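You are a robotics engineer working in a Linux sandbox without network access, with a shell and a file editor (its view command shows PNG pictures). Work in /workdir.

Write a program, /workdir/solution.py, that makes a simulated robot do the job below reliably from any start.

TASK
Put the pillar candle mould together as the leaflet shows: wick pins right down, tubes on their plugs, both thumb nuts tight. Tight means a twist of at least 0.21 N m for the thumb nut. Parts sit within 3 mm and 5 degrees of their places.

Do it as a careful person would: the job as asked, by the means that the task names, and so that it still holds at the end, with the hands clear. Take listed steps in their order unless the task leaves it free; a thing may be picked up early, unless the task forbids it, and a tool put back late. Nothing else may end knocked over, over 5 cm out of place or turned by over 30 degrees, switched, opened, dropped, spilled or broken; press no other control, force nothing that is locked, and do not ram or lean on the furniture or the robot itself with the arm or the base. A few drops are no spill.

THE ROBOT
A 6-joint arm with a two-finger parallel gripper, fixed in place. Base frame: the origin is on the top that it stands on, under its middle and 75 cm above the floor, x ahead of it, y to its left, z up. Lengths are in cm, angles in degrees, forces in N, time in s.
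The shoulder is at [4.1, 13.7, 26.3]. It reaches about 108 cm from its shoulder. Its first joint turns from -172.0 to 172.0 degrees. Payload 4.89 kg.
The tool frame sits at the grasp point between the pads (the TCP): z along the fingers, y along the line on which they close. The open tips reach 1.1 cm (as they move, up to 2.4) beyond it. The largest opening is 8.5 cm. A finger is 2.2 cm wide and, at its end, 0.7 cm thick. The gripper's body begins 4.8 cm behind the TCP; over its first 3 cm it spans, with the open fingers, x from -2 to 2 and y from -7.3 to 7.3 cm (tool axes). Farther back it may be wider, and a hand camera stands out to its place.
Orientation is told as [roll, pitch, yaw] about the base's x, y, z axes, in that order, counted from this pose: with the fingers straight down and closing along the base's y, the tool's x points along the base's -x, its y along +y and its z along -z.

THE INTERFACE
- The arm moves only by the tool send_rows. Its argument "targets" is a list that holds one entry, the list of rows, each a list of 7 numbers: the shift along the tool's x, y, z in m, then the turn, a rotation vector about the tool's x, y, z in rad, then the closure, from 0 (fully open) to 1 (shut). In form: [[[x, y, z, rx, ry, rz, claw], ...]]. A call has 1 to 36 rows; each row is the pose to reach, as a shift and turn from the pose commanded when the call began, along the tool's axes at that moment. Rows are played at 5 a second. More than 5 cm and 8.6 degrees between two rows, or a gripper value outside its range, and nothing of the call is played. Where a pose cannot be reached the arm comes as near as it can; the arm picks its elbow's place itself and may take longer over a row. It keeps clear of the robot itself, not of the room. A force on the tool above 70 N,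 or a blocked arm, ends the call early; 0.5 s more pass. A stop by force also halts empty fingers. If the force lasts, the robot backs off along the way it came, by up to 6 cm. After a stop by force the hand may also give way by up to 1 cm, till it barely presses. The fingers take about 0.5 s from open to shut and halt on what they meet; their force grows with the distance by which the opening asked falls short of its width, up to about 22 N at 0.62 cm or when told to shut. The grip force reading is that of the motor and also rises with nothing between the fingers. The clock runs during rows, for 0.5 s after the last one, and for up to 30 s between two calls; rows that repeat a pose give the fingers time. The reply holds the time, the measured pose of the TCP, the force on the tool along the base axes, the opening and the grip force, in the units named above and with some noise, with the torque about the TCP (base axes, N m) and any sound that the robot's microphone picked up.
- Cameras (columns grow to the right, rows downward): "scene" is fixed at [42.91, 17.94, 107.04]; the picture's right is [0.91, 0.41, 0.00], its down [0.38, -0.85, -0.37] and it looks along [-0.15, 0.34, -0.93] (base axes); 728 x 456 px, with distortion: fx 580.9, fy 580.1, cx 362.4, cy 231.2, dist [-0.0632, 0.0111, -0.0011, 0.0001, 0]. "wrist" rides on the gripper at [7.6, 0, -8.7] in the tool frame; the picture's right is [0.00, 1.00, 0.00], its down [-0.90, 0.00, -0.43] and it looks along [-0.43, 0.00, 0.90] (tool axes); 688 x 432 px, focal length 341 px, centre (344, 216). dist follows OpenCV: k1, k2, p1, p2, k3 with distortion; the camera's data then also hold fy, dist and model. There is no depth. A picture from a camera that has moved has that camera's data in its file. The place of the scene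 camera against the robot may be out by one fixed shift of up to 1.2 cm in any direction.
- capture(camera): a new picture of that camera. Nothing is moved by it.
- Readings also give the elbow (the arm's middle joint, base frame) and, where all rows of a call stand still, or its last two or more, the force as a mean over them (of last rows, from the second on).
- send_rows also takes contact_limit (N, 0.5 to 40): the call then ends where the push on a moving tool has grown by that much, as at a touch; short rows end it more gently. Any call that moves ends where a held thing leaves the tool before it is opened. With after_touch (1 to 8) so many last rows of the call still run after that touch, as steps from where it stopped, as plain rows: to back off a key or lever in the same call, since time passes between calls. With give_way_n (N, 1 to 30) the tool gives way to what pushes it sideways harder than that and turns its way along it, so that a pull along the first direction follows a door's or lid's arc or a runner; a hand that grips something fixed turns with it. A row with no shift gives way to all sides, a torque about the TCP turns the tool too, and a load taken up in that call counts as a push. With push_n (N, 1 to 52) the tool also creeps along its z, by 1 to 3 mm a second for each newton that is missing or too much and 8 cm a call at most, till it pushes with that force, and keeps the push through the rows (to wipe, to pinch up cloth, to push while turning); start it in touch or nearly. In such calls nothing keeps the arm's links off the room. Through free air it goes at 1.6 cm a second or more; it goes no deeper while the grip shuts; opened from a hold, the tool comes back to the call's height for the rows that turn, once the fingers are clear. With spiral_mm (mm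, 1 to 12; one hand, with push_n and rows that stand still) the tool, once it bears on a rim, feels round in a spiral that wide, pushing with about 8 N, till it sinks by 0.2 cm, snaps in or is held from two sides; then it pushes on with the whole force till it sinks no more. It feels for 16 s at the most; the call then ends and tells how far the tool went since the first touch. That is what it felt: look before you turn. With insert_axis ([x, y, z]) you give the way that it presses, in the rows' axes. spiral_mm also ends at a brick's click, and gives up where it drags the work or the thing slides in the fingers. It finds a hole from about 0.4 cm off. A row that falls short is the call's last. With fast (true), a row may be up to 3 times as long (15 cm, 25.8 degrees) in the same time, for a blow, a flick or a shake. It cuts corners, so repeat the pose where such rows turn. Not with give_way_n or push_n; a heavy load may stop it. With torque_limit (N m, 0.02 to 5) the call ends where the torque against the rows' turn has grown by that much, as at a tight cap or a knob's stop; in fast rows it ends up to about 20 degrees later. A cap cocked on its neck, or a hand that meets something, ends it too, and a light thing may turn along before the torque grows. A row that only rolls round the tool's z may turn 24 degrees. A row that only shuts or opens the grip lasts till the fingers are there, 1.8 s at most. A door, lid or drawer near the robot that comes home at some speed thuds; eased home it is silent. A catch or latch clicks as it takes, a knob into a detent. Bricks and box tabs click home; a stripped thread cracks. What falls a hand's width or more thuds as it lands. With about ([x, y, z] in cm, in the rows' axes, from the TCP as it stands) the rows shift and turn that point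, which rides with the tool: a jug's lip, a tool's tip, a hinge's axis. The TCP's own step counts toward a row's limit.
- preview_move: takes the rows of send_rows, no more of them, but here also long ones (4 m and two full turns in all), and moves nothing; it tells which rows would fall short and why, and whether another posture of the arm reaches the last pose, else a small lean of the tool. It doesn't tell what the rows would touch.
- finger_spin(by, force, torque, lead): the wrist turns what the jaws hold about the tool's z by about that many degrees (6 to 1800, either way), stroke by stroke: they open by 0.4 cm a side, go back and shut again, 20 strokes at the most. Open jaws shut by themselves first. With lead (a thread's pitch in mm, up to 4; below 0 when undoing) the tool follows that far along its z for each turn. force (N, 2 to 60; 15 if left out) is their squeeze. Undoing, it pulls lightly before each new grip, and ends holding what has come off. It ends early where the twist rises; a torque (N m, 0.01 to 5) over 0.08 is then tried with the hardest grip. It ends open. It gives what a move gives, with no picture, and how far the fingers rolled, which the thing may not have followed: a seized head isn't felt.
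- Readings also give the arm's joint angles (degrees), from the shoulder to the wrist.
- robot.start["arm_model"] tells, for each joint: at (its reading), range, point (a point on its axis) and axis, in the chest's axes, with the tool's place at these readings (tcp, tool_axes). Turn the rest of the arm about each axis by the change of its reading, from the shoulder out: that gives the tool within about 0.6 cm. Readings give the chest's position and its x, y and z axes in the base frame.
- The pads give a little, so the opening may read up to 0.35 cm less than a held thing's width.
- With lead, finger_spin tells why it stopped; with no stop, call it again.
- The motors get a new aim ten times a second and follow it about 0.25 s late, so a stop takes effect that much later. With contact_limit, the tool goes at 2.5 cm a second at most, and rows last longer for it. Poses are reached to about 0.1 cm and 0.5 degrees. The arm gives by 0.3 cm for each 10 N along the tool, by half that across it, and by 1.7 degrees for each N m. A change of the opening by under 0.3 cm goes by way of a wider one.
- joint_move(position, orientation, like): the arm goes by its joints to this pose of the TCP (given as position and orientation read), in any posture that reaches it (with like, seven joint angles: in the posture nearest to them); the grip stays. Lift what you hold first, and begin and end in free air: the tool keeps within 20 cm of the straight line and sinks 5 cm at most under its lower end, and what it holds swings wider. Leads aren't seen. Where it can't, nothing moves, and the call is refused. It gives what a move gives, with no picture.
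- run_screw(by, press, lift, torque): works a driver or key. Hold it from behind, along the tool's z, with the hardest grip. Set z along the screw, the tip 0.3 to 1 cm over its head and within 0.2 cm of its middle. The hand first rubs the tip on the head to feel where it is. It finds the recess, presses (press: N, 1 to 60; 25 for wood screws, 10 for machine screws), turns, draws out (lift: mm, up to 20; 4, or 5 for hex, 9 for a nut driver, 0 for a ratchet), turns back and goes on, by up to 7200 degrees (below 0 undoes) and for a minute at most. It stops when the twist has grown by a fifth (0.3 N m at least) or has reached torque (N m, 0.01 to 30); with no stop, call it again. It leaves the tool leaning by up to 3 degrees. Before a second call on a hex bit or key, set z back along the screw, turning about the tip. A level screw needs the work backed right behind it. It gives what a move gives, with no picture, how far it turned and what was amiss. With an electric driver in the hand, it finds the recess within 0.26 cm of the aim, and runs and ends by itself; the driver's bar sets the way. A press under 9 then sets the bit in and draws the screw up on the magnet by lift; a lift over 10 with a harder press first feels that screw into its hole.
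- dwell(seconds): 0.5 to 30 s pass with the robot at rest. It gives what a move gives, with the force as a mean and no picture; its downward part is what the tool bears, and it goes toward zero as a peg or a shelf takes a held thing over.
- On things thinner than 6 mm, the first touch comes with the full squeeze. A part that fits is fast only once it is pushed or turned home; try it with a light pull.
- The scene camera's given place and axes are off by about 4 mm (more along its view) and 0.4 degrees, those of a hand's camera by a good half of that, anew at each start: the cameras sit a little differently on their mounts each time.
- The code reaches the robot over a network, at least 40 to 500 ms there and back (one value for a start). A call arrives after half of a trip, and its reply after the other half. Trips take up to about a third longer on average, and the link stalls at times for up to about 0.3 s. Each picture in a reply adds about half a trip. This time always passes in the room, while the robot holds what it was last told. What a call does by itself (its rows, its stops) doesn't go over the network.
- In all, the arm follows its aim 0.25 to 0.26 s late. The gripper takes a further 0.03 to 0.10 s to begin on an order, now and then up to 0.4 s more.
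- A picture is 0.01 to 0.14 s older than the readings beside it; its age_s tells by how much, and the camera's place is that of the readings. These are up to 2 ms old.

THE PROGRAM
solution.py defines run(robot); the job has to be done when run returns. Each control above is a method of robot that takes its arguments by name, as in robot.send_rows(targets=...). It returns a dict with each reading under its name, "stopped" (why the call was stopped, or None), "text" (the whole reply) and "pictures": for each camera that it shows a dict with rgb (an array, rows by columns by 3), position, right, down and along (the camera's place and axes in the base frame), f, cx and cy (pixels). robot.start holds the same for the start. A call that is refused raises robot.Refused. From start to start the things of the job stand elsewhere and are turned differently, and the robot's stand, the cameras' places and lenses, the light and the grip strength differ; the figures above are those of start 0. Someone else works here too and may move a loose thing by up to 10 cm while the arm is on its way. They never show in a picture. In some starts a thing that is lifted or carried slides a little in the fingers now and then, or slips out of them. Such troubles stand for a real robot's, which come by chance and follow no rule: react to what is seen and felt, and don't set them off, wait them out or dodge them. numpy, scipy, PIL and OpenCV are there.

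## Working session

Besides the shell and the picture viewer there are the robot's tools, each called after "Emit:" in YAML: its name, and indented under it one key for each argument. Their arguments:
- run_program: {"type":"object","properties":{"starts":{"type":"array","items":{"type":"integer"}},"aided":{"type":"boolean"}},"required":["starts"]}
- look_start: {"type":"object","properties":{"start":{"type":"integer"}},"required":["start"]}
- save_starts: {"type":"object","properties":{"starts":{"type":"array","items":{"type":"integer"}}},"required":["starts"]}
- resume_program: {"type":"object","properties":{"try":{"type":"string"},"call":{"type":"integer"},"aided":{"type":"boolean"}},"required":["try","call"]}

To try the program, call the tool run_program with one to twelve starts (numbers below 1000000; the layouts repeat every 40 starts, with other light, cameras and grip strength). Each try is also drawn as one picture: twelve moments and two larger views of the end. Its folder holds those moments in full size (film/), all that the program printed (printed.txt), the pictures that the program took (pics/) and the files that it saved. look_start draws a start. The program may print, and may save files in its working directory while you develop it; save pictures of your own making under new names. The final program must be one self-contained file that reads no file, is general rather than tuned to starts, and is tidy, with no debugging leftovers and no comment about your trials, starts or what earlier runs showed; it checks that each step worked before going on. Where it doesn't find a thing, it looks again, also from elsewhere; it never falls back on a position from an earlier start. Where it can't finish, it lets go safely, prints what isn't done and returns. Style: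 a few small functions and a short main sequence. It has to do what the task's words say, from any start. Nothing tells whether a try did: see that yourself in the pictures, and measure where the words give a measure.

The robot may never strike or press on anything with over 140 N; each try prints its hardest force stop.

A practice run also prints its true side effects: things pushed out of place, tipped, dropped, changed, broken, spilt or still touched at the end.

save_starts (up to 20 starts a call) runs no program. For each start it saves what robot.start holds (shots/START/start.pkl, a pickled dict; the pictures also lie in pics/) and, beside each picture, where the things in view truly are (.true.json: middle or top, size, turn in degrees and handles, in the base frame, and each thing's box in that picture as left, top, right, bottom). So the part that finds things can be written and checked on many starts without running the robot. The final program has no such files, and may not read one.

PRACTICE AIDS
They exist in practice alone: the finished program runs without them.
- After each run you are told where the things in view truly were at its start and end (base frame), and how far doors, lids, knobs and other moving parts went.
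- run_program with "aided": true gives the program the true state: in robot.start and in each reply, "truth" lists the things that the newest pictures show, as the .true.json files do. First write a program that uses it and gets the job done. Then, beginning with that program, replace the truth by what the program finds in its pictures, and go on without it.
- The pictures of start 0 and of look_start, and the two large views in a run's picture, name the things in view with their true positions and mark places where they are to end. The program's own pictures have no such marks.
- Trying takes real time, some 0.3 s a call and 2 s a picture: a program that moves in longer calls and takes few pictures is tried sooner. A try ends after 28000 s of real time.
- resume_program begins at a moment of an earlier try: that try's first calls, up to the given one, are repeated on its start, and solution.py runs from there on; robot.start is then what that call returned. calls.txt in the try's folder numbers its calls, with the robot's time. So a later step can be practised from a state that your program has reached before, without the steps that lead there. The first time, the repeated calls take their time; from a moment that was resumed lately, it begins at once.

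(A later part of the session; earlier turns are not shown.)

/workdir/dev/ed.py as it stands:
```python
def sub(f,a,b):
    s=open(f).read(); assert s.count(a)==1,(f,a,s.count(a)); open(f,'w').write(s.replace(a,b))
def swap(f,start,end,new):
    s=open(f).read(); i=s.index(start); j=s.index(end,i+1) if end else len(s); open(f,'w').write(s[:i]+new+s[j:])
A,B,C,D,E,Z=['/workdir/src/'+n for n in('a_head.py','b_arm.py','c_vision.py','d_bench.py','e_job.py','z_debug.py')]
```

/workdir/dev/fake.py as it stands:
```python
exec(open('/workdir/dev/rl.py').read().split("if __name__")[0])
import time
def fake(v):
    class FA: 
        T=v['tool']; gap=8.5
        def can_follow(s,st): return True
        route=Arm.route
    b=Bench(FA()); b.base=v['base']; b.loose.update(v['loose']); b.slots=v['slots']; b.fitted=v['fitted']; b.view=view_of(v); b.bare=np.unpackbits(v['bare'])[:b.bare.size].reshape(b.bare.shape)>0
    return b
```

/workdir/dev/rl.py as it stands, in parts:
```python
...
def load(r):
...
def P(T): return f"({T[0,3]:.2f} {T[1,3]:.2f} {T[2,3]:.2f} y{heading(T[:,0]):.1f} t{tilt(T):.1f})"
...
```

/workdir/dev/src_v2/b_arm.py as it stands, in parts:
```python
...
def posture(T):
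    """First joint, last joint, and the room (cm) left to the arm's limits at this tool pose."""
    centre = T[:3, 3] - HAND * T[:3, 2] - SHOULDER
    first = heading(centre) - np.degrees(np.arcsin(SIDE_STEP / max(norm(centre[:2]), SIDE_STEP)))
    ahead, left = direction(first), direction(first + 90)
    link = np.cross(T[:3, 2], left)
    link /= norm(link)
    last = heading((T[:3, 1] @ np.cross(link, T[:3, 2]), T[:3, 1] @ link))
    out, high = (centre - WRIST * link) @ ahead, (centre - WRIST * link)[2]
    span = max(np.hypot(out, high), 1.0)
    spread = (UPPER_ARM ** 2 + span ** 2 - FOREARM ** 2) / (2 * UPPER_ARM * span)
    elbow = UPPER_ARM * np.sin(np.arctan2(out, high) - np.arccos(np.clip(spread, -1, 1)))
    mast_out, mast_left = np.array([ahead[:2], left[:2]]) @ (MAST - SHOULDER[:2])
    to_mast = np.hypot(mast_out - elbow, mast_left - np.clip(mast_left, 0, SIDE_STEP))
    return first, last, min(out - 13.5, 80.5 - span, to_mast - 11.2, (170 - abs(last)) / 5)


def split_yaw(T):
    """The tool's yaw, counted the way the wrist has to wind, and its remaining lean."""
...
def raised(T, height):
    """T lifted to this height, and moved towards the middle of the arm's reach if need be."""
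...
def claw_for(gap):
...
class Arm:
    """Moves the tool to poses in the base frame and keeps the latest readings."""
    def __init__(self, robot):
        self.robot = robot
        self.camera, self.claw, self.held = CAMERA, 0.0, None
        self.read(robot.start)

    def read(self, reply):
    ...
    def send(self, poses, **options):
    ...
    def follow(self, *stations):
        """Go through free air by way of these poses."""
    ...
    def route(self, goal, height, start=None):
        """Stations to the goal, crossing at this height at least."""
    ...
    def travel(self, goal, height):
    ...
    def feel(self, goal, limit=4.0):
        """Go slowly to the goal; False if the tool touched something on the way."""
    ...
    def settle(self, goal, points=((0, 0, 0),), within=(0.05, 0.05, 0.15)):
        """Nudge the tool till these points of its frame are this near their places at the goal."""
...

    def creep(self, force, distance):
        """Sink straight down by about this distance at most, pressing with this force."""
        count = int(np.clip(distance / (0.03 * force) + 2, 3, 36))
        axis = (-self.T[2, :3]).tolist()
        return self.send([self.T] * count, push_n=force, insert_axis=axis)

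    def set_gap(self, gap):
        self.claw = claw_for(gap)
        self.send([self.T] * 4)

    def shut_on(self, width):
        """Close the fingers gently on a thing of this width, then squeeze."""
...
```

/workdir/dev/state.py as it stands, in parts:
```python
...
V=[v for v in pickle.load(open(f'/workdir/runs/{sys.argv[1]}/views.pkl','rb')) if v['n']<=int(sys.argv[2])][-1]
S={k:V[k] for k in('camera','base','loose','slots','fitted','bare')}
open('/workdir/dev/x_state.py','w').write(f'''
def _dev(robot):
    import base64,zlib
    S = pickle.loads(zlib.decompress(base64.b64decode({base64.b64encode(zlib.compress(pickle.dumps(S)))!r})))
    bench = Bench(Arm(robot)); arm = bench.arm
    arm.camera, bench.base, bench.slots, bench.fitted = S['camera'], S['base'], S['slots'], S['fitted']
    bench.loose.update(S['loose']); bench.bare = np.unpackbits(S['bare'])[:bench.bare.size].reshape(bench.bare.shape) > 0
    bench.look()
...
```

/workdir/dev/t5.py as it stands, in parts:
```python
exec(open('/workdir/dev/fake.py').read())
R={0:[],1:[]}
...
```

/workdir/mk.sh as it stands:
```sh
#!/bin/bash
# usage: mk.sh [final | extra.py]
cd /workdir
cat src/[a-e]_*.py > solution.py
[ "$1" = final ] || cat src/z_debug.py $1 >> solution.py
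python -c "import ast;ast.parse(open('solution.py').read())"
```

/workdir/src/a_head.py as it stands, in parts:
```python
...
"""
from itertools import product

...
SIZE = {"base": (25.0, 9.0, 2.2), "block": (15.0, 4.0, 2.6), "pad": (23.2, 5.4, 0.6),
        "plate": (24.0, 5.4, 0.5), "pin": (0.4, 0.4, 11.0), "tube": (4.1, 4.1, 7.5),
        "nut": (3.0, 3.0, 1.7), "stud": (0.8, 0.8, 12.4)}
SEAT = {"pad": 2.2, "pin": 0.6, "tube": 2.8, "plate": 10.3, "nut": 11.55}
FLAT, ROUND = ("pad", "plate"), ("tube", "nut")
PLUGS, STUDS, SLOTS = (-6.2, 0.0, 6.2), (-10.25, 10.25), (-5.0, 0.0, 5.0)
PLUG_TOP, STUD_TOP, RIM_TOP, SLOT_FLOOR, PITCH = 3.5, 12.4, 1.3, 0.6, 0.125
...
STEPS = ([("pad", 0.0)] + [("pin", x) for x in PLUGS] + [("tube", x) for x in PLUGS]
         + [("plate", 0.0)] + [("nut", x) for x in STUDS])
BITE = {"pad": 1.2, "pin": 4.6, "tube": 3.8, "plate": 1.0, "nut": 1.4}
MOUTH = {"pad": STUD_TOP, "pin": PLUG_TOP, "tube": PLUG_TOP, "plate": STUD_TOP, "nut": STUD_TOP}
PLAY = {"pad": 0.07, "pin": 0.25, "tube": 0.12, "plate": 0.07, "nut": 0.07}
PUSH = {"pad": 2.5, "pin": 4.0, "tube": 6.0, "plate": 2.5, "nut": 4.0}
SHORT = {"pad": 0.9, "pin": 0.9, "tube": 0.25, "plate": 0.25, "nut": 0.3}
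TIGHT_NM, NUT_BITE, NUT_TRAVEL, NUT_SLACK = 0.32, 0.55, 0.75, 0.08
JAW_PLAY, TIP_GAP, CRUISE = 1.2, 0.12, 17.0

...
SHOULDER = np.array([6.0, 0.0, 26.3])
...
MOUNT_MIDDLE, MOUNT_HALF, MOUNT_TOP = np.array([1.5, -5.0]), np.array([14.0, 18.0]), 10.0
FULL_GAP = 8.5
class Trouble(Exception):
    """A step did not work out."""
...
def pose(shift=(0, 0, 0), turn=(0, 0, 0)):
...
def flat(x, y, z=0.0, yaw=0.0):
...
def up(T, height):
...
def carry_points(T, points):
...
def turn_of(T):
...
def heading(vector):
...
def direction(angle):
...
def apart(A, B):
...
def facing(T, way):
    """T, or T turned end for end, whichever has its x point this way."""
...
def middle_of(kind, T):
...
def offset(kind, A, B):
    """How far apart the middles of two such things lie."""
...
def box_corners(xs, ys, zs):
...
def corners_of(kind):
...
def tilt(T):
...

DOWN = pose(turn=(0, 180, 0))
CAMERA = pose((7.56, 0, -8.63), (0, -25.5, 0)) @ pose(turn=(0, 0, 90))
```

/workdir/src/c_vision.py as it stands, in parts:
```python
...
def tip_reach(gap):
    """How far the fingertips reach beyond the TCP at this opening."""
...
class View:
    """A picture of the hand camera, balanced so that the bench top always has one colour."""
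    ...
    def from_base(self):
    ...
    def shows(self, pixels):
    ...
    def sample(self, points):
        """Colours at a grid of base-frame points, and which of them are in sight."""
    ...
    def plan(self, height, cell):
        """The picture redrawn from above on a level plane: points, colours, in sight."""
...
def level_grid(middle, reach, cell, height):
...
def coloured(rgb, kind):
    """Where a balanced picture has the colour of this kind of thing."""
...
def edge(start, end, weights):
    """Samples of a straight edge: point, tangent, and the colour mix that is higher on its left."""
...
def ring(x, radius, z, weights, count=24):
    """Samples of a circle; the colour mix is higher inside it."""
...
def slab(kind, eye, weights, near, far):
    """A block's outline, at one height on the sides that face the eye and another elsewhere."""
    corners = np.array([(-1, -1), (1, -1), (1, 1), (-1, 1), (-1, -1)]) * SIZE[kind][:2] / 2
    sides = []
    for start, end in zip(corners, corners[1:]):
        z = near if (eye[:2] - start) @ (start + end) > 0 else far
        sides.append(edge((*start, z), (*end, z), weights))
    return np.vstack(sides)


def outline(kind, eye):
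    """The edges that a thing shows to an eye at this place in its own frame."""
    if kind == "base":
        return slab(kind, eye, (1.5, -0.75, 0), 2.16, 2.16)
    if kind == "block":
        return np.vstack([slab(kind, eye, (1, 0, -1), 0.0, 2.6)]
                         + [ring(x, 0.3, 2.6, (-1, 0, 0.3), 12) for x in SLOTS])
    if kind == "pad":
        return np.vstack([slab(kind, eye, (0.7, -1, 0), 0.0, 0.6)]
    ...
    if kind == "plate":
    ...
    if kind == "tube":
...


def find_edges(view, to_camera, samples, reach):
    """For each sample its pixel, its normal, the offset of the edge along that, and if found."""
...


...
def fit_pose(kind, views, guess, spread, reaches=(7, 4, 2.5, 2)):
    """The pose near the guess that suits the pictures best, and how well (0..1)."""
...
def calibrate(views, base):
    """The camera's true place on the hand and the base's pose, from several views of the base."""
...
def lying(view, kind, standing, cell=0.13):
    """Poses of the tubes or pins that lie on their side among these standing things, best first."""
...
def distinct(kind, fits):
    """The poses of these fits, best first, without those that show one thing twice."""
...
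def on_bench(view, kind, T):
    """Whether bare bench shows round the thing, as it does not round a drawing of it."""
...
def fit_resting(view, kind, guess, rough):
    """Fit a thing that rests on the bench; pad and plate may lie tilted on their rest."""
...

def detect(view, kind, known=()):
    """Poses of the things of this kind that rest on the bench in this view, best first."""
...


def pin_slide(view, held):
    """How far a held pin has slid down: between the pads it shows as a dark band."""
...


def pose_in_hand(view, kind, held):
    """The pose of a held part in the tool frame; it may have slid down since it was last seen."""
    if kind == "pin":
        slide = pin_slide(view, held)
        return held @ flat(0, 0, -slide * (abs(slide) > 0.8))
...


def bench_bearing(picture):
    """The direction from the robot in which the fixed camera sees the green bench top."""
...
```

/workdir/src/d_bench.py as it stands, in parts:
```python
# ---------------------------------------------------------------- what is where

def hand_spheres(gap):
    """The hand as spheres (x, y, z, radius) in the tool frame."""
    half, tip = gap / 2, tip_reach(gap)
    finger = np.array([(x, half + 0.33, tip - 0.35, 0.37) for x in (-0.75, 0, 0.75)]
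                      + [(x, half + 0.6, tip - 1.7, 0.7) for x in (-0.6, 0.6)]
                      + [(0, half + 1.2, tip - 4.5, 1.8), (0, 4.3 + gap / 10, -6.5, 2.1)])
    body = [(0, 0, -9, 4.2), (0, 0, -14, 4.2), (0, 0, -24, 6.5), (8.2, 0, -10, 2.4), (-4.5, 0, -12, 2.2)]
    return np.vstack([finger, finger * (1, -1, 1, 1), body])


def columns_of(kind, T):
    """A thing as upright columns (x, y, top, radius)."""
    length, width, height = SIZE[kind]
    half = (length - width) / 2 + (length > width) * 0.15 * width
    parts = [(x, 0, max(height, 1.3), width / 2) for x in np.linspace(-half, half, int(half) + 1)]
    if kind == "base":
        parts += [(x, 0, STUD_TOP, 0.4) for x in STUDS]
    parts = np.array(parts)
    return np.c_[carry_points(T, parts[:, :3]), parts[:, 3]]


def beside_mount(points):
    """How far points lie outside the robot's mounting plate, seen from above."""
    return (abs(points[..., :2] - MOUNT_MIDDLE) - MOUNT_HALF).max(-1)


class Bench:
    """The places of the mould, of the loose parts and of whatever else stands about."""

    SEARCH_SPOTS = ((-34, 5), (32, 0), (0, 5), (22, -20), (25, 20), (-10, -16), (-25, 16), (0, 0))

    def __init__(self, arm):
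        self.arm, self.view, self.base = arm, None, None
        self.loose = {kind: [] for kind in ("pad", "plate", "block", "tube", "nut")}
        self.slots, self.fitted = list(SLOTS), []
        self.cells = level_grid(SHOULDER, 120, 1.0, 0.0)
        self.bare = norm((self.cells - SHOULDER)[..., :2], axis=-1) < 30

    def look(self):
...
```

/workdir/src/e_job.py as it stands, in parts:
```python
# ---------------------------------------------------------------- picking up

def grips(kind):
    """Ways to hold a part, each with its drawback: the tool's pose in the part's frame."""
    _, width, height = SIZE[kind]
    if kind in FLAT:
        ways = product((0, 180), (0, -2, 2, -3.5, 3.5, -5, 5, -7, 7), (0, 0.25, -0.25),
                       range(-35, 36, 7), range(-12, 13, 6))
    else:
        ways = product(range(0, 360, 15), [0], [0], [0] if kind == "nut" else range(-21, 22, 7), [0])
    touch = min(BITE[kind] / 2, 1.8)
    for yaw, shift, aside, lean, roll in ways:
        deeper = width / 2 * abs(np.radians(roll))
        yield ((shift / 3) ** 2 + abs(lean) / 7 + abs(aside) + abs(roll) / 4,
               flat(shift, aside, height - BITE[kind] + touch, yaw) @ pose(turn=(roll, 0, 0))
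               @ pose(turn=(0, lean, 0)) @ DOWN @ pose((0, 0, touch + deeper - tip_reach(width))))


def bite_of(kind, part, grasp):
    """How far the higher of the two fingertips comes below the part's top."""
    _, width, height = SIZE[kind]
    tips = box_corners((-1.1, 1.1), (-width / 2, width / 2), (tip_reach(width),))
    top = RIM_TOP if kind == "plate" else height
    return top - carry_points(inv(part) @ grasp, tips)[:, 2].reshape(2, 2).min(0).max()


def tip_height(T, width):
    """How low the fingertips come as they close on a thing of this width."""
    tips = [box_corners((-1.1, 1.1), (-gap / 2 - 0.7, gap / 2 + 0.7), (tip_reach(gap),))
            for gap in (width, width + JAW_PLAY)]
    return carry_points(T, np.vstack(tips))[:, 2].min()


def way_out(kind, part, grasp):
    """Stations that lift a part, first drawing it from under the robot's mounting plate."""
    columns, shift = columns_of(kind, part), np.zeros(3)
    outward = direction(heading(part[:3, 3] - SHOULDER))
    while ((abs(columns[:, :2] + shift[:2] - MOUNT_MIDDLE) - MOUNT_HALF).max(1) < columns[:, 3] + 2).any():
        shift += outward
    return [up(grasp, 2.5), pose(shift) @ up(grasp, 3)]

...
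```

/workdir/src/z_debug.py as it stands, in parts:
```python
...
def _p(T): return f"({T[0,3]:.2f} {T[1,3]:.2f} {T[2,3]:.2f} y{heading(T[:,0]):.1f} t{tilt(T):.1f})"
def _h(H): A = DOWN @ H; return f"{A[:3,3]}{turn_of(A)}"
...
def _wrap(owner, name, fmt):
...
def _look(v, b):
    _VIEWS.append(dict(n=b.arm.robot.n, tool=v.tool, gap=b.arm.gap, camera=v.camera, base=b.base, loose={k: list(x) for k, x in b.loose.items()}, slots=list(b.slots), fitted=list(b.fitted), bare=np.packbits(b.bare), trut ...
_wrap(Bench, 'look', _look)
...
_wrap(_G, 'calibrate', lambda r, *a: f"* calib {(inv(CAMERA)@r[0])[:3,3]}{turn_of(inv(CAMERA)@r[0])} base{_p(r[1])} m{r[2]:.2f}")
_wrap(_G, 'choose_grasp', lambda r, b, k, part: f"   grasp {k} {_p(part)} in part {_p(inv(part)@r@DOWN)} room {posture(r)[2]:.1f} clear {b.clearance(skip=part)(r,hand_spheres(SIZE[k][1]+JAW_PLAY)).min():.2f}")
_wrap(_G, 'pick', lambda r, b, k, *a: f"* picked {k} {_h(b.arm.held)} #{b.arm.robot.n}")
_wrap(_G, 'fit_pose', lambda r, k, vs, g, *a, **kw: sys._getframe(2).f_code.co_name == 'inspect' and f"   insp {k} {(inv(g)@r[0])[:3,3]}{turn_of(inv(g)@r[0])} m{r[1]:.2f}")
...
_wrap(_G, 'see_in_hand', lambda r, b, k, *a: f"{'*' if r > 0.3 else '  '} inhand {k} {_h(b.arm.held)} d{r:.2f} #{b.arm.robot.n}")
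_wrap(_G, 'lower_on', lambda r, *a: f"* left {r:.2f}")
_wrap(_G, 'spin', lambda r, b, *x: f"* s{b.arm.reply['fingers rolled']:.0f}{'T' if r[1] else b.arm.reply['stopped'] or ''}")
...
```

```bash
cd /workdir && python - <<'E'
exec(open('dev/ed.py').read())
sub(A,'from itertools import product','from heapq import heappop, heappush\nfrom itertools import product')
sub(A,'''MOUTH = {''','''HOLD = {"pad": 0.3, "pin": 8.2, "tube": 5.5, "plate": 0.25, "nut": 1.1}
MOUTH = {''')
sub(A,'"plate": 1.0, "nut": 1.4}','"plate": 1.1, "nut": 1.4}')
sub(A,'SHORT = {"pad": 0.9,','SHORT = {"pad": 1.6,')
sub(A,'TIGHT_NM, NUT_BITE, NUT_TRAVEL, NUT_SLACK = 0.32,','''PRESS_GAP = {"pad": 0.3, "pin": 0.0, "tube": 3.2, "plate": 4.6, "nut": 0.3}
TIGHT_NM, NUT_BITE, NUT_TRAVEL, NUT_SLACK = 0.3,''')
sub(A,'JAW_PLAY, TIP_GAP, CRUISE = 1.2, 0.12, 17.0','JAW_PLAY, TIP_GAP, CRUISE, MOST_SLANT = 1.2, 0.12, 17.0, 56')
sub(A,'''DOWN = pose(turn''','''def fallen(T):
    return tilt(T) > 50


def best_option(options, rating, feasible):
    """Of these (drawback, option) pairs the feasible one with about the least drawback plus rating."""
    heap = sorted((drawback, index, False) for index, (drawback, _) in enumerate(options))
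    rank = due = 0
    while heap:
        cost, index, rated = heappop(heap)
        option = options[index][1]
        if not rated:
            heappush(heap, (cost + rating(option), index, True))
        elif (rank := rank + 1) > due:
            if feasible(option):
                return option
            due = int(1.12 * rank)
    raise Trouble("the place is out of reach")


DOWN = pose(turn''')
# vision
sub(C,'''    sides = []
    for start, end in zip(corners, corners[1:]):
        z = near if (eye[:2] - start) @ (start + end) > 0 else far
''','''    sides = []
    for start, end in zip(corners, corners[1:]):
        z = near if ((eye[:2] - start) @ (start + end) > 0) == (eye[2] > 0) else far
''')
swap(C,'def outline(','def find_edges(','''def relief(kind, eye):
    """The edges that tell the upper side of pad or plate from the lower: plugs, or the rim's inside."""
    if kind == "pad":
        return np.vstack([ring(x, 1.75, 1.3, (1.5, 0, 0)) for x in PLUGS])
    return np.vstack([edge((-8 * side, 2.45 * side, 1.3), (8 * side, 2.45 * side, 1.3), (0, 0.5, 1))
                      for side in (-1, 1)])


def outline(kind, eye):
    """The edges that a thing shows to an eye at this place in its own frame."""
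    above = eye[2] > 0
    face = SIZE[kind][2] * above
    if kind == "base":
        edges = [slab(kind, eye, (1.5, -0.75, 0), 2.16, 2.16)]
    elif kind == "block":
        edges = [slab(kind, eye, (1, 0, -1), 0.0, face)]
        edges += [ring(x, 0.3, face, (-1, 0, 0.3), 12) for x in SLOTS]
    elif kind == "pad":
        edges = [slab(kind, eye, (0.7, -1, 0), 0.0, 0.6)]
        edges += [ring(x, 0.48, face, (-1, 0.5, 0)) for x in STUDS]
        edges += [ring(x, 0.5 if above else 0.25, 1.3 * above, (-1.5, 0, 0), 12) for x in PLUGS]
    elif kind == "plate":
        edges = [border := slab(kind, eye, (0, -1, 0.8), 0.0, 0.5)]
        border[(abs(border[:, 0]) < 8.55) & (border[:, 2] > 0), 2] = RIM_TOP
        edges += [ring(x, 0.48, face, (0.5, 0, -1)) for x in STUDS]
        edges += [ring(x, 1.34, face, (0.3, 0.4, -1)) for x in PLUGS]
    elif kind == "tube":
        edges = [ring(0, 2.05, face, (1.6, -0.8, 0), 36), ring(0, 1.8, face, (-1.4, 0.4, 0))]
    else:
        edges = [border := ring(0, 1.46, 1.7, (0, -0.5, 0), 36), ring(0, 0.43, face, (-0.5,) * 3)]
        border[(border[:, :2] @ eye[:2] > 1.46 ** 2) == above, 2] = 0.55
    return np.vstack(edges) * ([1] * 6 + [1 if above else -1] * 3)


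''')
swap(C,'def detect(','def pin_slide(','''def shows_relief(view, kind, T):
    to_camera = view.from_base() @ T
    pixels, _, _, found = find_edges(view, to_camera, relief(kind, inv(to_camera)[:3, 3]), 2)
    return found.sum() / max(view.shows(pixels).sum(), 20)


def detect(view, kind, known=()):
    """Poses of the things of this kind that rest on the bench in this view, best first."""
    guesses = list((round_guesses if kind in ROUND else oblong_guesses)(view, kind))
    if kind in FLAT:
        guesses = [T @ pose((0, 0, 0.8 + abs(roll) / 30), (roll, 0, 0))
                   for T in guesses for roll in range(-30, 31, 15)]
        guesses += [T @ overturn(kind) for T in guesses]
    fits = [fit_resting(view, kind, T, False) for T in known if kind in FLAT or not fallen(T)]
    fits += [fit_resting(view, kind, T, True) for T in guesses]
    fits = [(T, match) for T, match in fits if match > 0.6 and -1 < T[2, 3] < 5 and on_bench(view, kind, T)]
    if kind in FLAT:
        fits = [(T, match + (0.3 if fallen(T) else shows_relief(view, kind, T)) / 3) for T, match in fits]
    return distinct(kind, fits)


def pin_stands(view, pin, unseen):
    """Whether a pin stands in this slot of the block: it shows as a line across the wood."""
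    hole = carry_points(pin, (0, 0, SIZE["block"][2] - SLOT_FLOOR))
    away = hole - (view.tool @ view.camera)[:3, 3]
    patch = box_corners(np.linspace(0.5, 1.7, 10), np.linspace(-0.7, 0.7, 15), [0]).reshape(10, 15, 3)
    rgb, in_sight = view.sample(carry_points(flat(*hole, heading(away)), patch))
    if not in_sight.all() or not 0.15 < norm(away[:2]) / -away[2] < 1.3:
        return unseen
    profile = rgb[..., 0].mean(0)
    return abs(profile[5:10] / np.median(profile[[0, 1, 2, -3, -2, -1]]) - 1).max() > 0.06


''')
sub(A,'def fallen(T):','''def overturn(kind):
    """The step that turns a part upside down in its place."""
    return pose((0, 0, SIZE[kind][2]), (180, 0, 0))


def fallen(T):''')
sub(C,'''    if kind == "pin":
        slide = pin_slide''','''    if tilt(DOWN @ held) > (45 if kind in FLAT else 30):
        return held
    if kind == "pin":
        slide = pin_slide''')
sub(B,'''    link /= norm(link)
''','''    bend, link = norm(link), link / max(norm(link), 1e-6)
''')
sub(B,'(170 - abs(last)) / 5)','(170 - abs(last)) / 5, 20 * bend - 9)')
open(D,'w').write('''# ---------------------------------------------------------------- what is where

def hand_spheres(gap):
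    """The hand as spheres (x, y, z, radius) in the tool frame."""
    half, tip = gap / 2, tip_reach(gap)
    finger = np.array([(x, half + 0.33, tip - 0.35, 0.37) for x in (-0.75, 0, 0.75)]
                      + [(x, half + 0.6, tip - 1.7, 0.7) for x in (-0.6, 0.6)]
                      + [(0, half + 1.2, tip - 4.5, 1.8), (0, 4.3 + gap / 10, -6.5, 2.1)])
    body = [(0, 0, -9, 4.2), (0, 0, -14, 4.2), (0, 0, -24, 6.5), (8.2, 0, -10, 2.4), (-4.5, 0, -12, 2.2)]
    return np.vstack([finger, finger * (1, -1, 1, 1), body])


def columns_of(kind, T):
    """A thing as upright columns (x, y, top, radius)."""
    length, width, height = SIZE[kind]
    half = (length - width) / 2 + (length > width) * 0.15 * width
    levels = np.linspace(max(height, RIM_TOP), 0, int(height) + 2 if fallen(T) else 1)
    points = carry_points(T, box_corners(np.linspace(-half, half, int(half) + 1), [0], levels))
    return np.insert(points + (0, 0, width / 2 * np.sin(np.radians(tilt(T)))), 3, width / 2, axis=1)


def beside_mount(points):
    """How far points lie outside the robot's mounting plate, seen from above."""
    return (abs(points[..., :2] - MOUNT_MIDDLE) - MOUNT_HALF).max(-1)


class Bench:
    """The places of the mould, of the loose parts and of whatever else stands about."""

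    SEARCH_SPOTS = ((-34, 5), (32, 0), (0, 5), (22, -20), (25, 20), (-10, -16), (-25, 16), (48, -8), (0, 0))

    def __init__(self, arm):
        self.arm, self.view, self.base = arm, None, None
        self.loose = {kind: [] for kind in ("pad", "plate", "block", "tube", "nut", "pin")}
        self.fitted, self.mislaid = [], set()
        self.cells = level_grid(SHOULDER, 120, 1.0, 0.0)
        self.green = np.zeros(self.cells.shape[:2], bool)
        self.low = norm((self.cells - SHOULDER)[..., :2], axis=-1) < 30

    def look(self):
        arm = self.arm
        picture = arm.robot.capture(camera="wrist")["pictures"]["wrist"]
        self.view = View(picture, arm.T, arm.gap, arm.camera, self.view and self.view.balance)
        return self.view

    def note(self, view):
        """Take in what a view shows; returns the loose things found in it."""
        rgb, in_sight = view.sample(self.cells)
        self.green |= in_sight & coloured(rgb, "bench")
        self.low |= self.green | in_sight & coloured(rgb, "block")
        found = {}
        for kind, known in self.loose.items():
            poses = self.pins_in(view, found["block"]) if kind == "pin" else detect(view, kind, known)
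            found[kind] = self.update(kind, poses)
        standing = [(kind, T) for kind, T in self.things() if not fallen(T)]
        for kind in self.mislaid & {"pin", "tube"}:
            found[kind] += self.update(kind, lying(view, kind, standing))
        return found

    def update(self, kind, poses):
        """Enter the poses at which loose things were seen in place of what was known of them."""
        if kind != "pad" or self.fitted:
            poses = [T for T in poses if not self.on_mould(middle_of(kind, T))]
        older = [T for T in self.loose[kind] if all(offset(kind, T, new) > 3 for new in poses)]
        self.loose[kind] = (poses + older)[:1 if kind in (*FLAT, "block") else None]
        return poses

    def pins_in(self, view, blocks):
        known, slots = self.loose["pin"], [T @ flat(x, 0, SLOT_FLOOR) for T in blocks[:1] for x in SLOTS]
        self.loose["pin"] = [T for T in known if fallen(T) or not slots]
        return [T for T in slots if pin_stands(view, T, any(apart(T, pin) < 2 for pin in known))]

    def forget(self, kind, part):
        self.loose[kind] = [T for T in self.loose[kind] if T is not part]

    def on_mould(self, point):
        return (abs(carry_points(inv(self.base), point)[:2]) < np.divide(SIZE["base"][:2], 2)).all()

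    def seat(self, kind, x):
        return self.base @ flat(x, 0, SEAT[kind])

    def things(self):
        return ([(kind, T) for kind, poses in self.loose.items() for T in poses] + [("base", self.base)]
                + [("stud", self.base @ flat(x, 0)) for x in STUDS]
                + [(kind, self.seat(kind, x)) for kind, x in self.fitted])

    def covered(self, margin):
        """The cells of the bench that lie under known things or this near them."""
        columns = np.vstack([columns_of(*thing) for thing in self.things()])
        return np.any([norm(self.cells[..., :2] - c[:2], axis=-1) < c[3] + margin for c in columns], 0)

    def read_map(self, values, points):
        return ndimage.map_coordinates(values, (points - self.cells[0, 0]).T[1::-1], order=1)

    def clearance(self, skip=None, slope=0.5):
        """A function of tool pose and spheres: their distance from everything but one part.

        Large unknown things are taken to lean back by this slope, as the leaflet does."""
        labels, _ = ndimage.label(ndimage.binary_opening(~(self.low | self.covered(2.5)), np.ones((3, 3))))
        large = (labels > 0) & (np.bincount(labels.ravel())[labels] > 150)
        large = ndimage.binary_closing(large, iterations=2)
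        room = ndimage.distance_transform_edt(~large) - ndimage.distance_transform_edt(large)
        points, rgb, in_sight = self.view.plan(1.2, 0.4)
        slats = points[in_sight & ndimage.binary_opening(coloured(rgb, "block"))]
        mount = self.cells[abs(beside_mount(self.cells) + 2.2) < 0.5] + (0, 0, MOUNT_TOP)
        small = self.cells[(labels > 0) & ~large] + (0, 0, 8)
        columns = np.vstack([columns_of(kind, T) for kind, T in self.things() if T is not skip]
                            + [np.insert(slats, 3, 0.2, axis=1), np.insert([*mount, *small], 3, 0.5, axis=1)])

        def distance(T, spheres):
            centres = carry_points(T, spheres[:, :3])
            beside = norm(centres[:, None, :2] - columns[:, :2], axis=2) - columns[:, 3]
            above = centres[:, None, 2] - columns[:, 2]
            to_columns = np.where((beside > 0) & (above > 0), np.hypot(beside, above),
                                  np.maximum(beside, above)).min(1)
            to_large = (self.read_map(room, centres) + slope * centres[:, 2]) / np.hypot(1, slope)
            return np.min([to_columns, to_large, centres[:, 2] + 1], axis=0) - spheres[:, 3]
        return distance

    def awkwardness(self, gap, skip=None):
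        """A function that rates a tool pose by the room round the hand, the reach and the turn to it."""
        clearance, spheres = self.clearance(skip), hand_spheres(gap)
        wanted, here = np.clip(spheres[:, 3] * 1.3, 0.4, 3.0), split_yaw(self.arm.T)[0]

        def rating(T):
            cramped = max(0, 1 - (clearance(T, spheres) / wanted).min())
            strained = max(0, 0.5 - min(posture(T)[2], posture(up(T, 5))[2]))
            return 8 * cramped ** 2 + 4 * strained + abs(split_yaw(T)[0] - here) / 120
        return rating

    def aim_at(self, target, distance, yaws=range(0, 360, 20), pitches=(15, 0, -15)):
        """Point the camera at a target from a place that is clear and in easy reach."""
        arm, clearance = self.arm, self.clearance(slope=0.1)
        spheres, here = hand_spheres(FULL_GAP), split_yaw(arm.T)[0]
        back = DOWN @ pose(-carry_points(CAMERA, (0, 0, distance)))
        options = [((abs(roll) + abs(pitch - pitches[0])) / 15, flat(*target, yaw) @ pose(turn=(roll, pitch, 0)) @ back)
                   for yaw, pitch, roll in product(yaws, pitches, (0, -15, 15))]

        def rating(T):
            return (abs(split_yaw(T)[0] - here) / 90 + 2 * max(0, 2 - clearance(T, spheres).min())
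                    + 20 * max(0, 0.5 - posture(T)[2]))
        arm.travel(best_option(options, rating, lambda T: arm.can_follow(arm.route(T, CRUISE))), CRUISE)

    def look_at(self, *aim):
        self.aim_at(*aim)
        return self.look()

    def find_base(self):
        arm = self.arm
        bearing = bench_bearing(arm.robot.start["pictures"]["scene"])
        bearing = heading(arm.T[:3, 3] - SHOULDER) if bearing is None else bearing
        for shift, twist in ((0, 0), (0, 70), (18, -40), (-18, 40), (0, -90), (36, 0), (-30, 0)):
            spot = SHOULDER + 46 * direction(bearing + shift)
            arm.travel(raised(flat(*spot[:2], 0, bearing + twist) @ pose(turn=(0, 8, 0)) @ DOWN, 33), 27)
            for base in detect(self.look(), "base"):
                return facing(base, base[:3, 3] - SHOULDER)
        raise Trouble("the mould base was not found")

    def survey(self):
        """Find the base, calibrate the hand camera on it, and see what stands on either side."""
        self.base = self.find_base()
        views, middle = [self.view], self.seat("pad", 0)[:3, 3]
        self.note(self.view)
        for yaw, distance, pitch in ((-72, 36, 22), (-108, 23, 3), (72, 23, 3), (108, 36, 22)):
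            with suppress(Trouble):
                views.append(self.look_at(middle, distance, [heading(self.base[:, 0]) + yaw], [pitch]))
        self.arm.camera, self.base, match = calibrate(views, self.base)
        if match < 0.6 or len(views) < 3:
            raise Trouble("the pictures of the mould base do not agree")
        for view in views:
            view.camera = self.arm.camera
            self.note(view)
        for spot in self.SEARCH_SPOTS[1::-1]:
            self.scan((self.base @ flat(*spot))[:3, 3], 40)

    def scan(self, spot, distance=34):
        """See what lies round this spot of the bench, if the camera can get there."""
        with suppress(Trouble):
            self.note(self.look_at(spot * (1, 1, 0), distance))

    def find(self, kind):
        """The last known pose of such a part; if there is none, look round the bench for one."""
        for spot in self.SEARCH_SPOTS:
            if not self.loose[kind]:
                self.mislaid.add(kind)
                self.scan((self.base @ flat(*spot))[:3, 3])
        if not self.loose[kind]:
            raise Trouble(f"no {kind} was found")
        return min(self.loose[kind], key=lambda T: (fallen(T), apart(T, self.base)))

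    def find_again(self, kind, guess):
        """The part's pose from a new picture, or None if it is no longer there."""
        for T in self.note(self.look())[kind]:
            if offset(kind, T, guess) < 2 and fallen(T) == fallen(guess):
                return T
        self.forget(kind, guess)
        return None

    def inspect(self, kind, x, sunk=0.0):
        """Look at the mould and follow its base; tells whether this part shows in its place."""
        yaws = heading(self.base[:, 0]) + np.array([-130, -50, 50, 130])
        view = self.look_at(self.seat("pad", x / 2)[:3, 3], 28, yaws, (15, 25))
        base, match = fit_pose("base", [view], self.base, (0.1, 0.1, 0, 0, 0, 0.5), (4, 2.5, 1.5))
        self.base = base if match > 0.35 else self.base
        if kind == "pin":
            return False
        seat = up(self.seat(kind, x), -sunk)
        spread = (0.1, 0.1, 0.1, 0, 0, 0) if kind in ROUND else (0.1, 0.1, 0.2, 0.1, 1, 0.5)
        T, match = fit_pose(kind, [view], seat, spread, (4, 2.5, 2))
        return match > 0.45 and apart(T, seat) < 0.3 and tilt(T) < 2


''')
sub(A,'from heapq','from contextlib import suppress\nfrom heapq')
open(E,'w').write('''# ---------------------------------------------------------------- picking up

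def grips(kind, rest):
    """Ways to hold a part that rests tilted by this angle: drawback, and tool pose in its frame.

    A fallen part is best taken at a slant, so that the hand can turn it towards upright."""
    _, width, height = SIZE[kind]
    if kind in FLAT:
        turns = list(product((0, 180), (0, 0.25, -0.25), range(-12, 13, 6)))
        plain = product(range(-35, 36, 7), (0, -2, 2, -3.5, 3.5, -5, 5, -7, 7))
        righting = [(0, 120, 9.3), (1, 126, 9.3)]
    else:
        turns = list(product(range(0, 360, 15), [0], [0]))
        plain = product(range(-21, 22, 7), [0])
        righting = [(abs(lean - 45) / 7, rest - lean, 0) for lean in (38, 45, 52)]
    ways = [(abs(lean) / 7 + (shift / 3) ** 2 + 4, rest + lean, shift) for lean, shift in plain]
    if rest:
        ways = [(cost, side * slant, side * shift) for cost, slant, shift in ways + righting for side in (-1, 1)]
    for (cost, slant, shift), (yaw, aside, roll) in product(ways, turns):
        depth = BITE[kind] + HOLD[kind] - height + width / 2 * abs(np.radians(roll))
        yield (cost + abs(aside) + abs(roll) / 1.2,
               flat(shift, aside, HOLD[kind], 0) @ pose(turn=(roll, 0, 0)) @ flat(0, 0, 0, yaw * (kind not in FLAT))
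               @ pose(turn=(0, slant, 0)) @ DOWN @ flat(0, 0, depth - tip_reach(width), yaw * (kind in FLAT)))


def tip_height(T, width):
    """How low the fingertips come as they close on a thing of this width."""
    tips = [box_corners((-1.1, 1.1), (-gap / 2 - 0.7, gap / 2 + 0.7), (tip_reach(gap),))
            for gap in (width, width + JAW_PLAY)]
    return carry_points(T, np.vstack(tips))[:, 2].min()


def off_bench(T, width):
    """A grasp, lifted between its jaws as far as keeps the fingertips off the bench."""
    way = (0, 0, 1) - T[2, 1] * T[:3, 1]
    return pose(way / way[2] * max(0, TIP_GAP - tip_height(T, width))) @ T


def takes_hold(kind, part, grasp):
    """Whether both fingertips come far enough down the part's sides."""
    _, width, height = SIZE[kind]
    tips = carry_points(inv(part) @ grasp, box_corners((-1.1, 1.1), (-width / 2, width / 2), [tip_reach(width)]))
    if abs(part[2, 2]) < 0.6:
        depths = 0.18 * width - tips @ part[2, :3]
    else:
        depths = tips[:, 2] if fallen(part) else (RIM_TOP if kind == "plate" else height) - tips[:, 2]
        depths -= BITE[kind] / 3.3
    return depths.reshape(2, 2).max(0).min() > 0


def way_out(kind, part, grasp, rating):
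    """Stations that lift a part, first drawing it from under the robot's mounting plate."""
    columns, lifted = columns_of(kind, part), up(grasp, 3)
    shifts = [length * direction(yaw) for length in range(25) for yaw in range(0, 360, 30)]
    options = [(norm(shift) / 2, pose(shift) @ lifted) for shift in shifts
               if (beside_mount(columns[:, :3] + shift) > columns[:, 3] + 1.2).all()]
    return [up(grasp, 2.5), best_option(options, rating, np.any) if options[0][0] else lifted]


def approach(arm, grasp):
    """Stations to the place above a grasp from which the part is looked at."""
    hover = raised(grasp, grasp[2, 3] + 7.5)
    if apart(arm.T, hover) < 3 and norm(turn_of(inv(arm.T) @ hover)) < 20:
        return [hover]
    return arm.route(hover, CRUISE)


def choose_grasp(bench, kind, part):
    """The best grasp that the arm can reach, and the stations that lift the part from there."""
    arm, width = bench.arm, SIZE[kind][1]
    rating = bench.awkwardness(width + JAW_PLAY, skip=part)
    inward = pose(-0.4 * direction(heading(part[:3, 3] - SHOULDER)))
    ends = [part, part @ overturn(kind)] if fallen(part) and kind in ("pin", "tube") else [part]
    options = [(drawback, end @ grip) for drawback, grip in grips(kind, 90 * int(tilt(part) / 90 + 4 / 9))
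               for end in ends]
    options = [(drawback + 8 * abs(T[2, 1]) * (kind not in FLAT), off_bench(T, width))
               for drawback, T in options if T[2, 2] < -0.4]
    grasp = best_option([option for option in options if takes_hold(kind, part, option[1])], rating,
                        lambda T: arm.can_follow([*approach(arm, T), up(T, 3), inward @ T, T,
                                                  *way_out(kind, part, T, rating)]))
    return grasp, way_out(kind, part, grasp, rating)


def locate(bench, kind):
    """Go to a loose part and look at it closely; returns its pose."""
    for _ in range(8):
        guess = bench.find(kind)
        if fallen(guess):
            bench.aim_at(middle_of(kind, guess), 24, range(0, 360, 20), (25, 10, -5))
        else:
            bench.arm.follow(*approach(bench.arm, choose_grasp(bench, kind, guess)[0]))
        seen = bench.find_again(kind, guess)
        if seen is not None:
            return seen
    raise Trouble(f"the {kind} was never where it had been seen")


def pick(bench, kind, part):
    """Take hold of a part, lift it, and see that it has come along."""
    arm, width = bench.arm, SIZE[kind][1]
    grasp, lift = choose_grasp(bench, kind, part)
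    arm.claw = claw_for(width + JAW_PLAY)
    arm.follow(*approach(arm, grasp), up(grasp, BITE[kind] + 1))
    if not arm.feel(up(grasp, 0.15)):
        grasp = up(arm.T, TIP_GAP + tip_reach(width) - tip_reach(width + JAW_PLAY))
        if not takes_hold(kind, part, grasp):
            raise Trouble(f"the fingers met something on the way to the {kind}")
    arm.settle(grasp, within=(0.09, 0.09, np.clip(tip_height(grasp, width) - 0.08, 0.04, 0.2)))
    if kind == "pin" and fallen(part):
        arm.lower_to(up(grasp, -TIP_GAP), 2.0)
    arm.shut_on(width)
    arm.held, arm.taken_from = square_in_hand(kind, inv(arm.T) @ part), part
    bench.forget(kind, part)
    check_held(arm, kind)
    arm.follow(*lift)
    if see_in_hand(bench, kind) > BITE[kind] / 3:
        raise Trouble(f"the {kind} slid in the fingers")


def square_in_hand(kind, held):
    """The part as the jaws centre it, its y turned to point along the line on which they close."""
    if kind in ("pin", "tube") and inv(held)[2, 3] < SIZE[kind][2] / 2:
        held = held @ overturn(kind)
    across = DOWN @ held
    slant, roll = heading((across[2, 2], across[0, 2])), -np.degrees(np.arcsin(across[1, 2]))
    return DOWN @ pose(across[:3, 3] * (1, 0, 1), (0, slant, 0)) @ pose(turn=(roll * (kind in FLAT), 0, 0))


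def holds(arm, kind):
    width = SIZE[kind][1]
    return arm.held is not None and abs(arm.gap - width) < min(0.5, 0.6 * width)


def check_held(arm, kind):
    if not holds(arm, kind):
        raise Trouble(f"the {kind} is not in the fingers")


def see_in_hand(bench, kind):
    """Measure where the part sits in the fingers; returns how far it has slid."""
    arm, before = bench.arm, bench.arm.held
    check_held(arm, kind)
    arm.held = pose_in_hand(bench.look(), kind, before)
    return apart(arm.held, before)


def let_go(arm, kind):
    arm.set_gap(max(SIZE[kind][1] + JAW_PLAY, min(arm.gap, FULL_GAP)))
    arm.held = None
    arm.follow(up(arm.T, np.clip(CRUISE - arm.T[2, 3], 0, BITE[kind])), raised(arm.T, CRUISE))
    arm.claw = 0.0


def lay_down(bench, kind):
    """Lower the held part on a bare patch of the bench, as nearly upright as the grip allows.

    A pad or plate that has been turned over is set down sloping, one end on the bench."""
    arm, slant = bench.arm, turn_of(DOWN @ bench.arm.held)[1]
    halfway, most = (abs(slant) - 80, 130) if kind in FLAT else (90, 90 + MOST_SLANT)
    rest = 0 if abs(slant) < MOST_SLANT and kind != "pin" else halfway if abs(slant) < most else 180
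    resting = pose(turn=(0, np.copysign(rest, slant), 0))
    resting = up(resting, -carry_points(resting, corners_of(kind))[:, 2].min())
    room = ndimage.distance_transform_edt(ndimage.binary_closing(bench.green) & ~bench.covered(1.0))
    spots = bench.cells[::5, ::5][room[::5, ::5] > 6]
    places = [flat(*spot, yaw) @ resting for spot in spots for yaw in range(0, 360, 30)]
    options = [(apart(T, arm.T) / 30 + max(0, 6 - bench.read_map(room, carry_points(T, corners_of(kind))).min()), T)
               for T in places]
    awkwardness = bench.awkwardness(SIZE[kind][1] + JAW_PLAY)
    onward = [grip for drawback, grip in grips(kind, rest * (rest >= 90))
              if drawback == 0 and (resting @ grip)[2, 2] < -0.4 and abs((resting @ grip)[2, 1]) < 0.01][:4]

    def rating(T):
        return awkwardness(T @ inv(arm.held)) + min((awkwardness(T @ grip) for grip in onward), default=0)

    def stations(T):
        return arm.route(up(T, 1.5) @ inv(arm.held), STUD_TOP + 2 + (T @ inv(arm.held))[2, 3] + SIZE[kind][2])
    place = best_option(options, rating, lambda T: arm.can_follow(stations(T)))
    arm.follow(*stations(place))
    if arm.feel(up(place, 0.3 * (rest % 90 == 0)) @ inv(arm.held), 2.5) and rest % 90 == 0:
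        arm.lower_to(place @ inv(arm.held), 2.0)
    let_go(arm, kind)
    bench.scan(middle_of(kind, place), 30)


def fetch(bench, kind):
    """Get a part into the fingers, ready to be fitted; a fallen one may have to be taken twice."""
    for _ in range(4):
        pick(bench, kind, locate(bench, kind))
        if tilt(DOWN @ bench.arm.held) < MOST_SLANT:
            return
        lay_down(bench, kind)
    raise Trouble(f"the {kind} could not be turned upright")


# ---------------------------------------------------------------- fitting

def is_over(arm, seat):
    return arm.held is not None and norm((arm.T @ arm.held - seat)[:2, 3]) < 1


def insert(bench, kind, seat, mouth):
    """Bring the held part to a seat that it begins to enter this far above."""
    arm, awkwardness = bench.arm, bench.awkwardness(SIZE[kind][1] + JAW_PLAY)

    def stations(T):
        above = up(T, STUD_TOP + 1 + BITE[kind] - T[2, 3]) @ inv(arm.held)
        return [arm.T] if is_over(arm, T) else arm.route(above, above[2, 3])
    turns = [(0, seat @ flat(0, 0, 0, yaw)) for yaw in range(0, 360, 180 if kind in FLAT else 15)]
    seat = best_option(turns, lambda T: awkwardness(T @ inv(arm.held)),
                       lambda T: arm.can_follow([*stations(T), T @ inv(arm.held)]))
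    arm.follow(*stations(seat))
    left = min(mouth, (arm.T @ arm.held - seat)[2, 3])
    guides = [(x, 0, 0) for x in (STUDS if kind in FLAT else (0,))]
    for attempt in range(10):
        see_in_hand(bench, kind)
        shift = PLAY[kind] * np.sqrt(attempt / 2) * direction(137.5 * attempt)
        aim = pose(shift) @ up(seat, left + 0.4) @ inv(arm.held)
        if arm.feel(aim, 2.5):
            arm.settle(aim, carry_points(arm.held, guides), (*[max(0.05, PLAY[kind] / 3)] * 2, 0.15))
        left = arm.lower_to(seat @ inv(arm.held), PUSH[kind])
        check_held(arm, kind)
        if left < SHORT[kind]:
            return let_go(arm, kind)
        arm.feel(up(arm.T, 0.5 + max(0, mouth - left) * (kind not in FLAT)), 10)
        left = min(left, mouth) if kind in FLAT else mouth
    raise Trouble(f"the {kind} does not go down")


def press_home(bench, kind, x, sunk=0.0):
    """Press lightly on a part in its place; returns how far it stands proud, below 0 if it is missing."""
    arm, gap = bench.arm, PRESS_GAP[kind]
    top = up(bench.seat(kind, x), max(SIZE[kind][2], RIM_TOP) + tip_reach(gap) - sunk)
    place = min((top @ flat(0, 0, 0, yaw) @ DOWN for yaw in (0, 180)), key=bench.awkwardness(gap))
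    arm.claw = claw_for(gap)
    arm.travel(raised(up(place, 2), CRUISE), CRUISE)
    if arm.feel(up(place, 0.5), 3.0):
        arm.lower_to(place, PUSH[kind])
    proud = (arm.T - place)[2, 3]
    arm.follow(raised(up(place, 2), CRUISE))
    arm.claw = 0.0
    return proud


def recover(bench, kind, x):
    """After a mishap: put back what is still held, and see where things are now."""
    arm = bench.arm
    spots = [arm.T[:3, 3]]
    if holds(arm, kind) and not (is_over(arm, bench.seat(kind, x)) and not arm.feel(raised(arm.T, 24), 6)):
        with suppress(Trouble):
            lay_down(bench, kind) if fallen(arm.taken_from) else insert(bench, kind, arm.taken_from, 2.0)
    lost_at_seat = is_over(arm, bench.seat(kind, x))
    if arm.held is not None:
        bench.mislaid.add(kind)
        spots += [arm.taken_from[:3, 3]] * (norm((arm.T - arm.taken_from)[:2, 3]) > 10)
    let_go(arm, kind)
    for spot in spots:
        bench.scan(spot)
    return lost_at_seat


def fit_part(bench, kind, x):
    """Fetch a part and put it in its place; if it gets away, find it and take it up again."""
    for _ in range(6):
        try:
            fetch(bench, kind)
            insert(bench, kind, bench.seat(kind, x), MOUTH[kind] - SEAT[kind])
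            arrived = True
        except Trouble as trouble:
            print(f"Trying again: {trouble}.")
            arrived = recover(bench, kind, x)
        if bench.inspect(kind, x) or arrived and abs(press_home(bench, kind, x)) < 0.3:
            bench.fitted.append((kind, x))
            return
    raise Trouble(f"the {kind} could not be fitted")


# ---------------------------------------------------------------- the thumb nuts

def over_nut(bench, x, sunk):
    """The tool pose for turning a nut that has sunk this far, the fingertips above the plate's rim."""
    reach = SIZE["nut"][2] - NUT_BITE + tip_reach(SIZE["nut"][1]) - min(sunk, NUT_TRAVEL)
    return flat(*up(bench.seat("nut", x), reach)[:3, 3], split_yaw(bench.arm.T)[0]) @ DOWN


def spin(bench, x, sunk, by):
    """Turn a nut on; returns how far it has sunk and whether it has come tight."""
    arm, place = bench.arm, over_nut(bench, x, sunk)
    arm.feel(place)
    arm.settle(place, within=(0.07, 0.07, 0.07))
    reply = arm.read(arm.robot.finger_spin(by=float(by), force=15, torque=TIGHT_NM, lead=10 * PITCH))
    return sunk + reply["fingers rolled"] / 360 * PITCH, "torque asked" in (reply["stopped"] or "")


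def turn_nut(bench, x, sunk, goal):
    """Turn a nut till it has sunk to the goal or is tight; tells whether it is tight."""
    arm, tight = bench.arm, False
    arm.claw = claw_for(SIZE["nut"][1] + JAW_PLAY)
    arm.travel(up(over_nut(bench, x, sunk), 2), CRUISE)
    for _ in range(8):
        by = (goal - sunk) / PITCH * 360
        if by > 45 and not tight:
            sunk, tight = spin(bench, x, sunk, min(by, 1000))
    let_go(arm, "nut")
    return tight


def tighten_nuts(bench):
    """Run both nuts nearly down first: one tightened alone would tip the plate over its tube."""
    for x in STUDS:
        turn_nut(bench, x, 0.0, NUT_TRAVEL - NUT_SLACK)
        bench.inspect("nut", x)
    for x in STUDS[::-1] * 2:
        if not turn_nut(bench, x, NUT_TRAVEL - NUT_SLACK / 2, 2 * NUT_TRAVEL):
            raise Trouble("a thumb nut did not come tight")
        if not (bench.inspect("nut", x, NUT_TRAVEL) or press_home(bench, "nut", x, NUT_TRAVEL) < 0.3):
            raise Trouble("a thumb nut is stuck above the plate")


def run(robot):
    bench = Bench(Arm(robot))
    bench.survey()
    for kind, x in STEPS:
        fit_part(bench, kind, x)
    tighten_nuts(bench)
''')
swap(B,'    def creep(','    def set_gap','''    def lower_to(self, goal, force):
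        """Creep straight down, pressing with this force; returns how far above the goal the tool stops."""
        while True:
            before = (self.T - goal)[2, 3]
            count = int(np.clip((before + 0.1) / (0.03 * force) + 2, 3, 36))
            reply = self.send([self.T] * count, push_n=force, insert_axis=(-self.T[2, :3]).tolist())
            left = (self.T - goal)[2, 3]
            if before - left < 0.08 or reply["mean force"][2] > 0.7 * force or left < -1:
                return left

''')
sub(B,'self.camera, self.claw, self.held = CAMERA, 0.0, None','self.camera, self.claw, self.held, self.taken_from = CAMERA, 0.0, None, None')
sub(Z,"slots=list(b.slots), fitted=list(b.fitted), bare=np.packbits(b.bare),","fitted=list(b.fitted), bare=np.packbits(b.low), green=np.packbits(b.green),")
swap(Z,"_wrap(_G, 'choose_grasp'","_wrap(_G, 'pick'",'''_wrap(_G, 'choose_grasp', lambda r, b, k, part: f"   grasp {k} {_p(part)} held {_h(square_in_hand(k, inv(r[0])@part))} room {posture(r[0])[2]:.1f} clear {b.clearance(skip=part)(r[0],hand_spheres(SIZE[k][1]+JAW_PLAY)).min():.2f}")
_wrap(_G, 'lay_down', lambda r, b, k: f"* laid {k} #{b.arm.robot.n}")
_wrap(_G, 'press_home', lambda r, b, k, *a: f"* pressed {r:.2f}")
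''')
sub(Z,"_wrap(_G, 'lower_on',","_wrap(Arm, 'lower_to',")
sub(Z,"_wrap(_G, 'pick', lambda","_wrap(_G, 'insert', lambda *a: None)\n_wrap(_G, 'locate', lambda *a: None)\n_wrap(_G, 'pick', lambda")
sub('dev/fake.py',"b.slots=v['slots']; ","")
sub('dev/fake.py',"b.bare=np.unpackbits(v['bare'])[:b.bare.size].reshape(b.bare.shape)>0","b.low,b.green=[np.unpackbits(v.get(k,v['bare']))[:b.low.size].reshape(b.low.shape)>0 for k in('bare','green')]")
sub('dev/state.py',"'slots','fitted','bare')}","'fitted','bare','green')}")
sub('dev/state.py',"bench.base, bench.slots, bench.fitted = S['camera'], S['base'], S['slots'], S['fitted']","bench.base, bench.fitted = S['camera'], S['base'], S['fitted']")
sub('dev/state.py',"bench.bare = np.unpackbits(S['bare'])[:bench.bare.size].reshape(bench.bare.shape) > 0","bench.low, bench.green = [np.unpackbits(S[k])[:bench.low.size].reshape(bench.low.shape) > 0 for k in ('bare','green')]")
E
./mk.sh; cat > dev/t6.py <<'E'
exec(open('/workdir/dev/fake.py').read())
for r,n,k in (('017_start22',82,'pin'),('017_start20',157,'tube'),('017_start0',173,'tube'),('018_start11',271,'tube'),('018_start24',30,'pad'),('018_start24',35,'pad'),('018_start24',17,'pad'),('018_start1',17,'pad'),('017_start36',14,'plate')):
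    v=load(r)[n]; b=fake(v); b.loose[k]=[]; b.mislaid.add(k); t=time.time(); f=b.note(b.view); t1=time.time()
    part=max(f[k],key=tilt); g,l=choose_grasp(b,k,part); h=DOWN@square_in_hand(k,inv(g)@part)
    print(r,k,len(f['pin']),f'{t1-t:.1f}s {time.time()-t1:.1f}s',P(part),'tool',P(g@DOWN),h[:3,3],turn_of(h),(l[1]-g)[:3,3], k in FLAT and round(shows_relief(b.view,k,part@overturn(k) if fallen(part) else part),2))
E
python dev/t6.py
```

```text
017_start22 pin 2 0.4s 0.2s (28.61 -87.11 0.20 y138.0 t90.0) tool (34.55 -92.45 2.76 y138.0 t21.0) [8.37 0.   0.47] [  -0. -111.   -0.] [0. 0. 3.] False
017_start20 tube 0 0.2s 0.2s (64.95 -25.74 2.05 y156.0 t90.0) tool (70.14 -28.37 3.14 y-9.5 t46.9) [-3.31  0.   -4.9 ] [ 0. 45.  0.] [0. 0. 3.] False
017_start0 tube 0 0.4s 0.2s (36.12 72.10 2.05 y44.0 t90.0) tool (35.09 70.67 3.20 y55.4 t40.4) [-3.82  0.   -4.49] [ 0. 52.  0.] [0. 0. 3.] False
018_start11 tube 0 0.3s 0.1s (11.73 -58.10 2.05 y90.0 t90.0) tool (11.73 -63.91 2.48 y-90.0 t45.0) [-3.8   0.   -4.41] [ 0. 45.  0.] [0. 0. 3.] False
018_start24 pad 0 0.7s 1.6s (20.12 -30.84 3.10 y1.0 t149.3) tool (17.01 -30.14 3.89 y-10.1 t36.6) [3.27 0.   0.12] [  0. 159.   0.] [0. 0. 3.] 0.0
018_start24 pad 0 0.4s 0.6s (20.09 -30.78 3.20 y0.9 t151.2) tool (30.29 -30.01 3.71 y-33.0 t59.5) [-5.34  0.   -8.74] [  0. 126.   0.] [0. 0. 3.] 0.0
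018_start24 pad 0 0.2s 0.4s (22.46 -25.72 1.27 y177.7 t0.1) tool (20.45 -25.89 2.71 y-2.3 t0.1) [ 2.    0.   -1.43] [ 0. -0.  0.] [-3.46 -2.    3.  ] 0.46
018_start1 pad 0 0.9s 0.7s (3.10 36.30 1.29 y157.3 t0.1) tool (1.35 37.31 2.72 y157.3 t0.1) [-2.    0.   -1.43] [ 0. -0.  0.] [0. 0. 3.] 0.54
017_start36 plate 0 0.7s 2.2s (21.06 -13.47 0.94 y98.0 t13.4) tool (21.65 -20.97 3.14 y-75.1 t29.0) [-5.75  0.   -5.33] [  0. -28.   0.] [1. 0. 3.] 1.0
```

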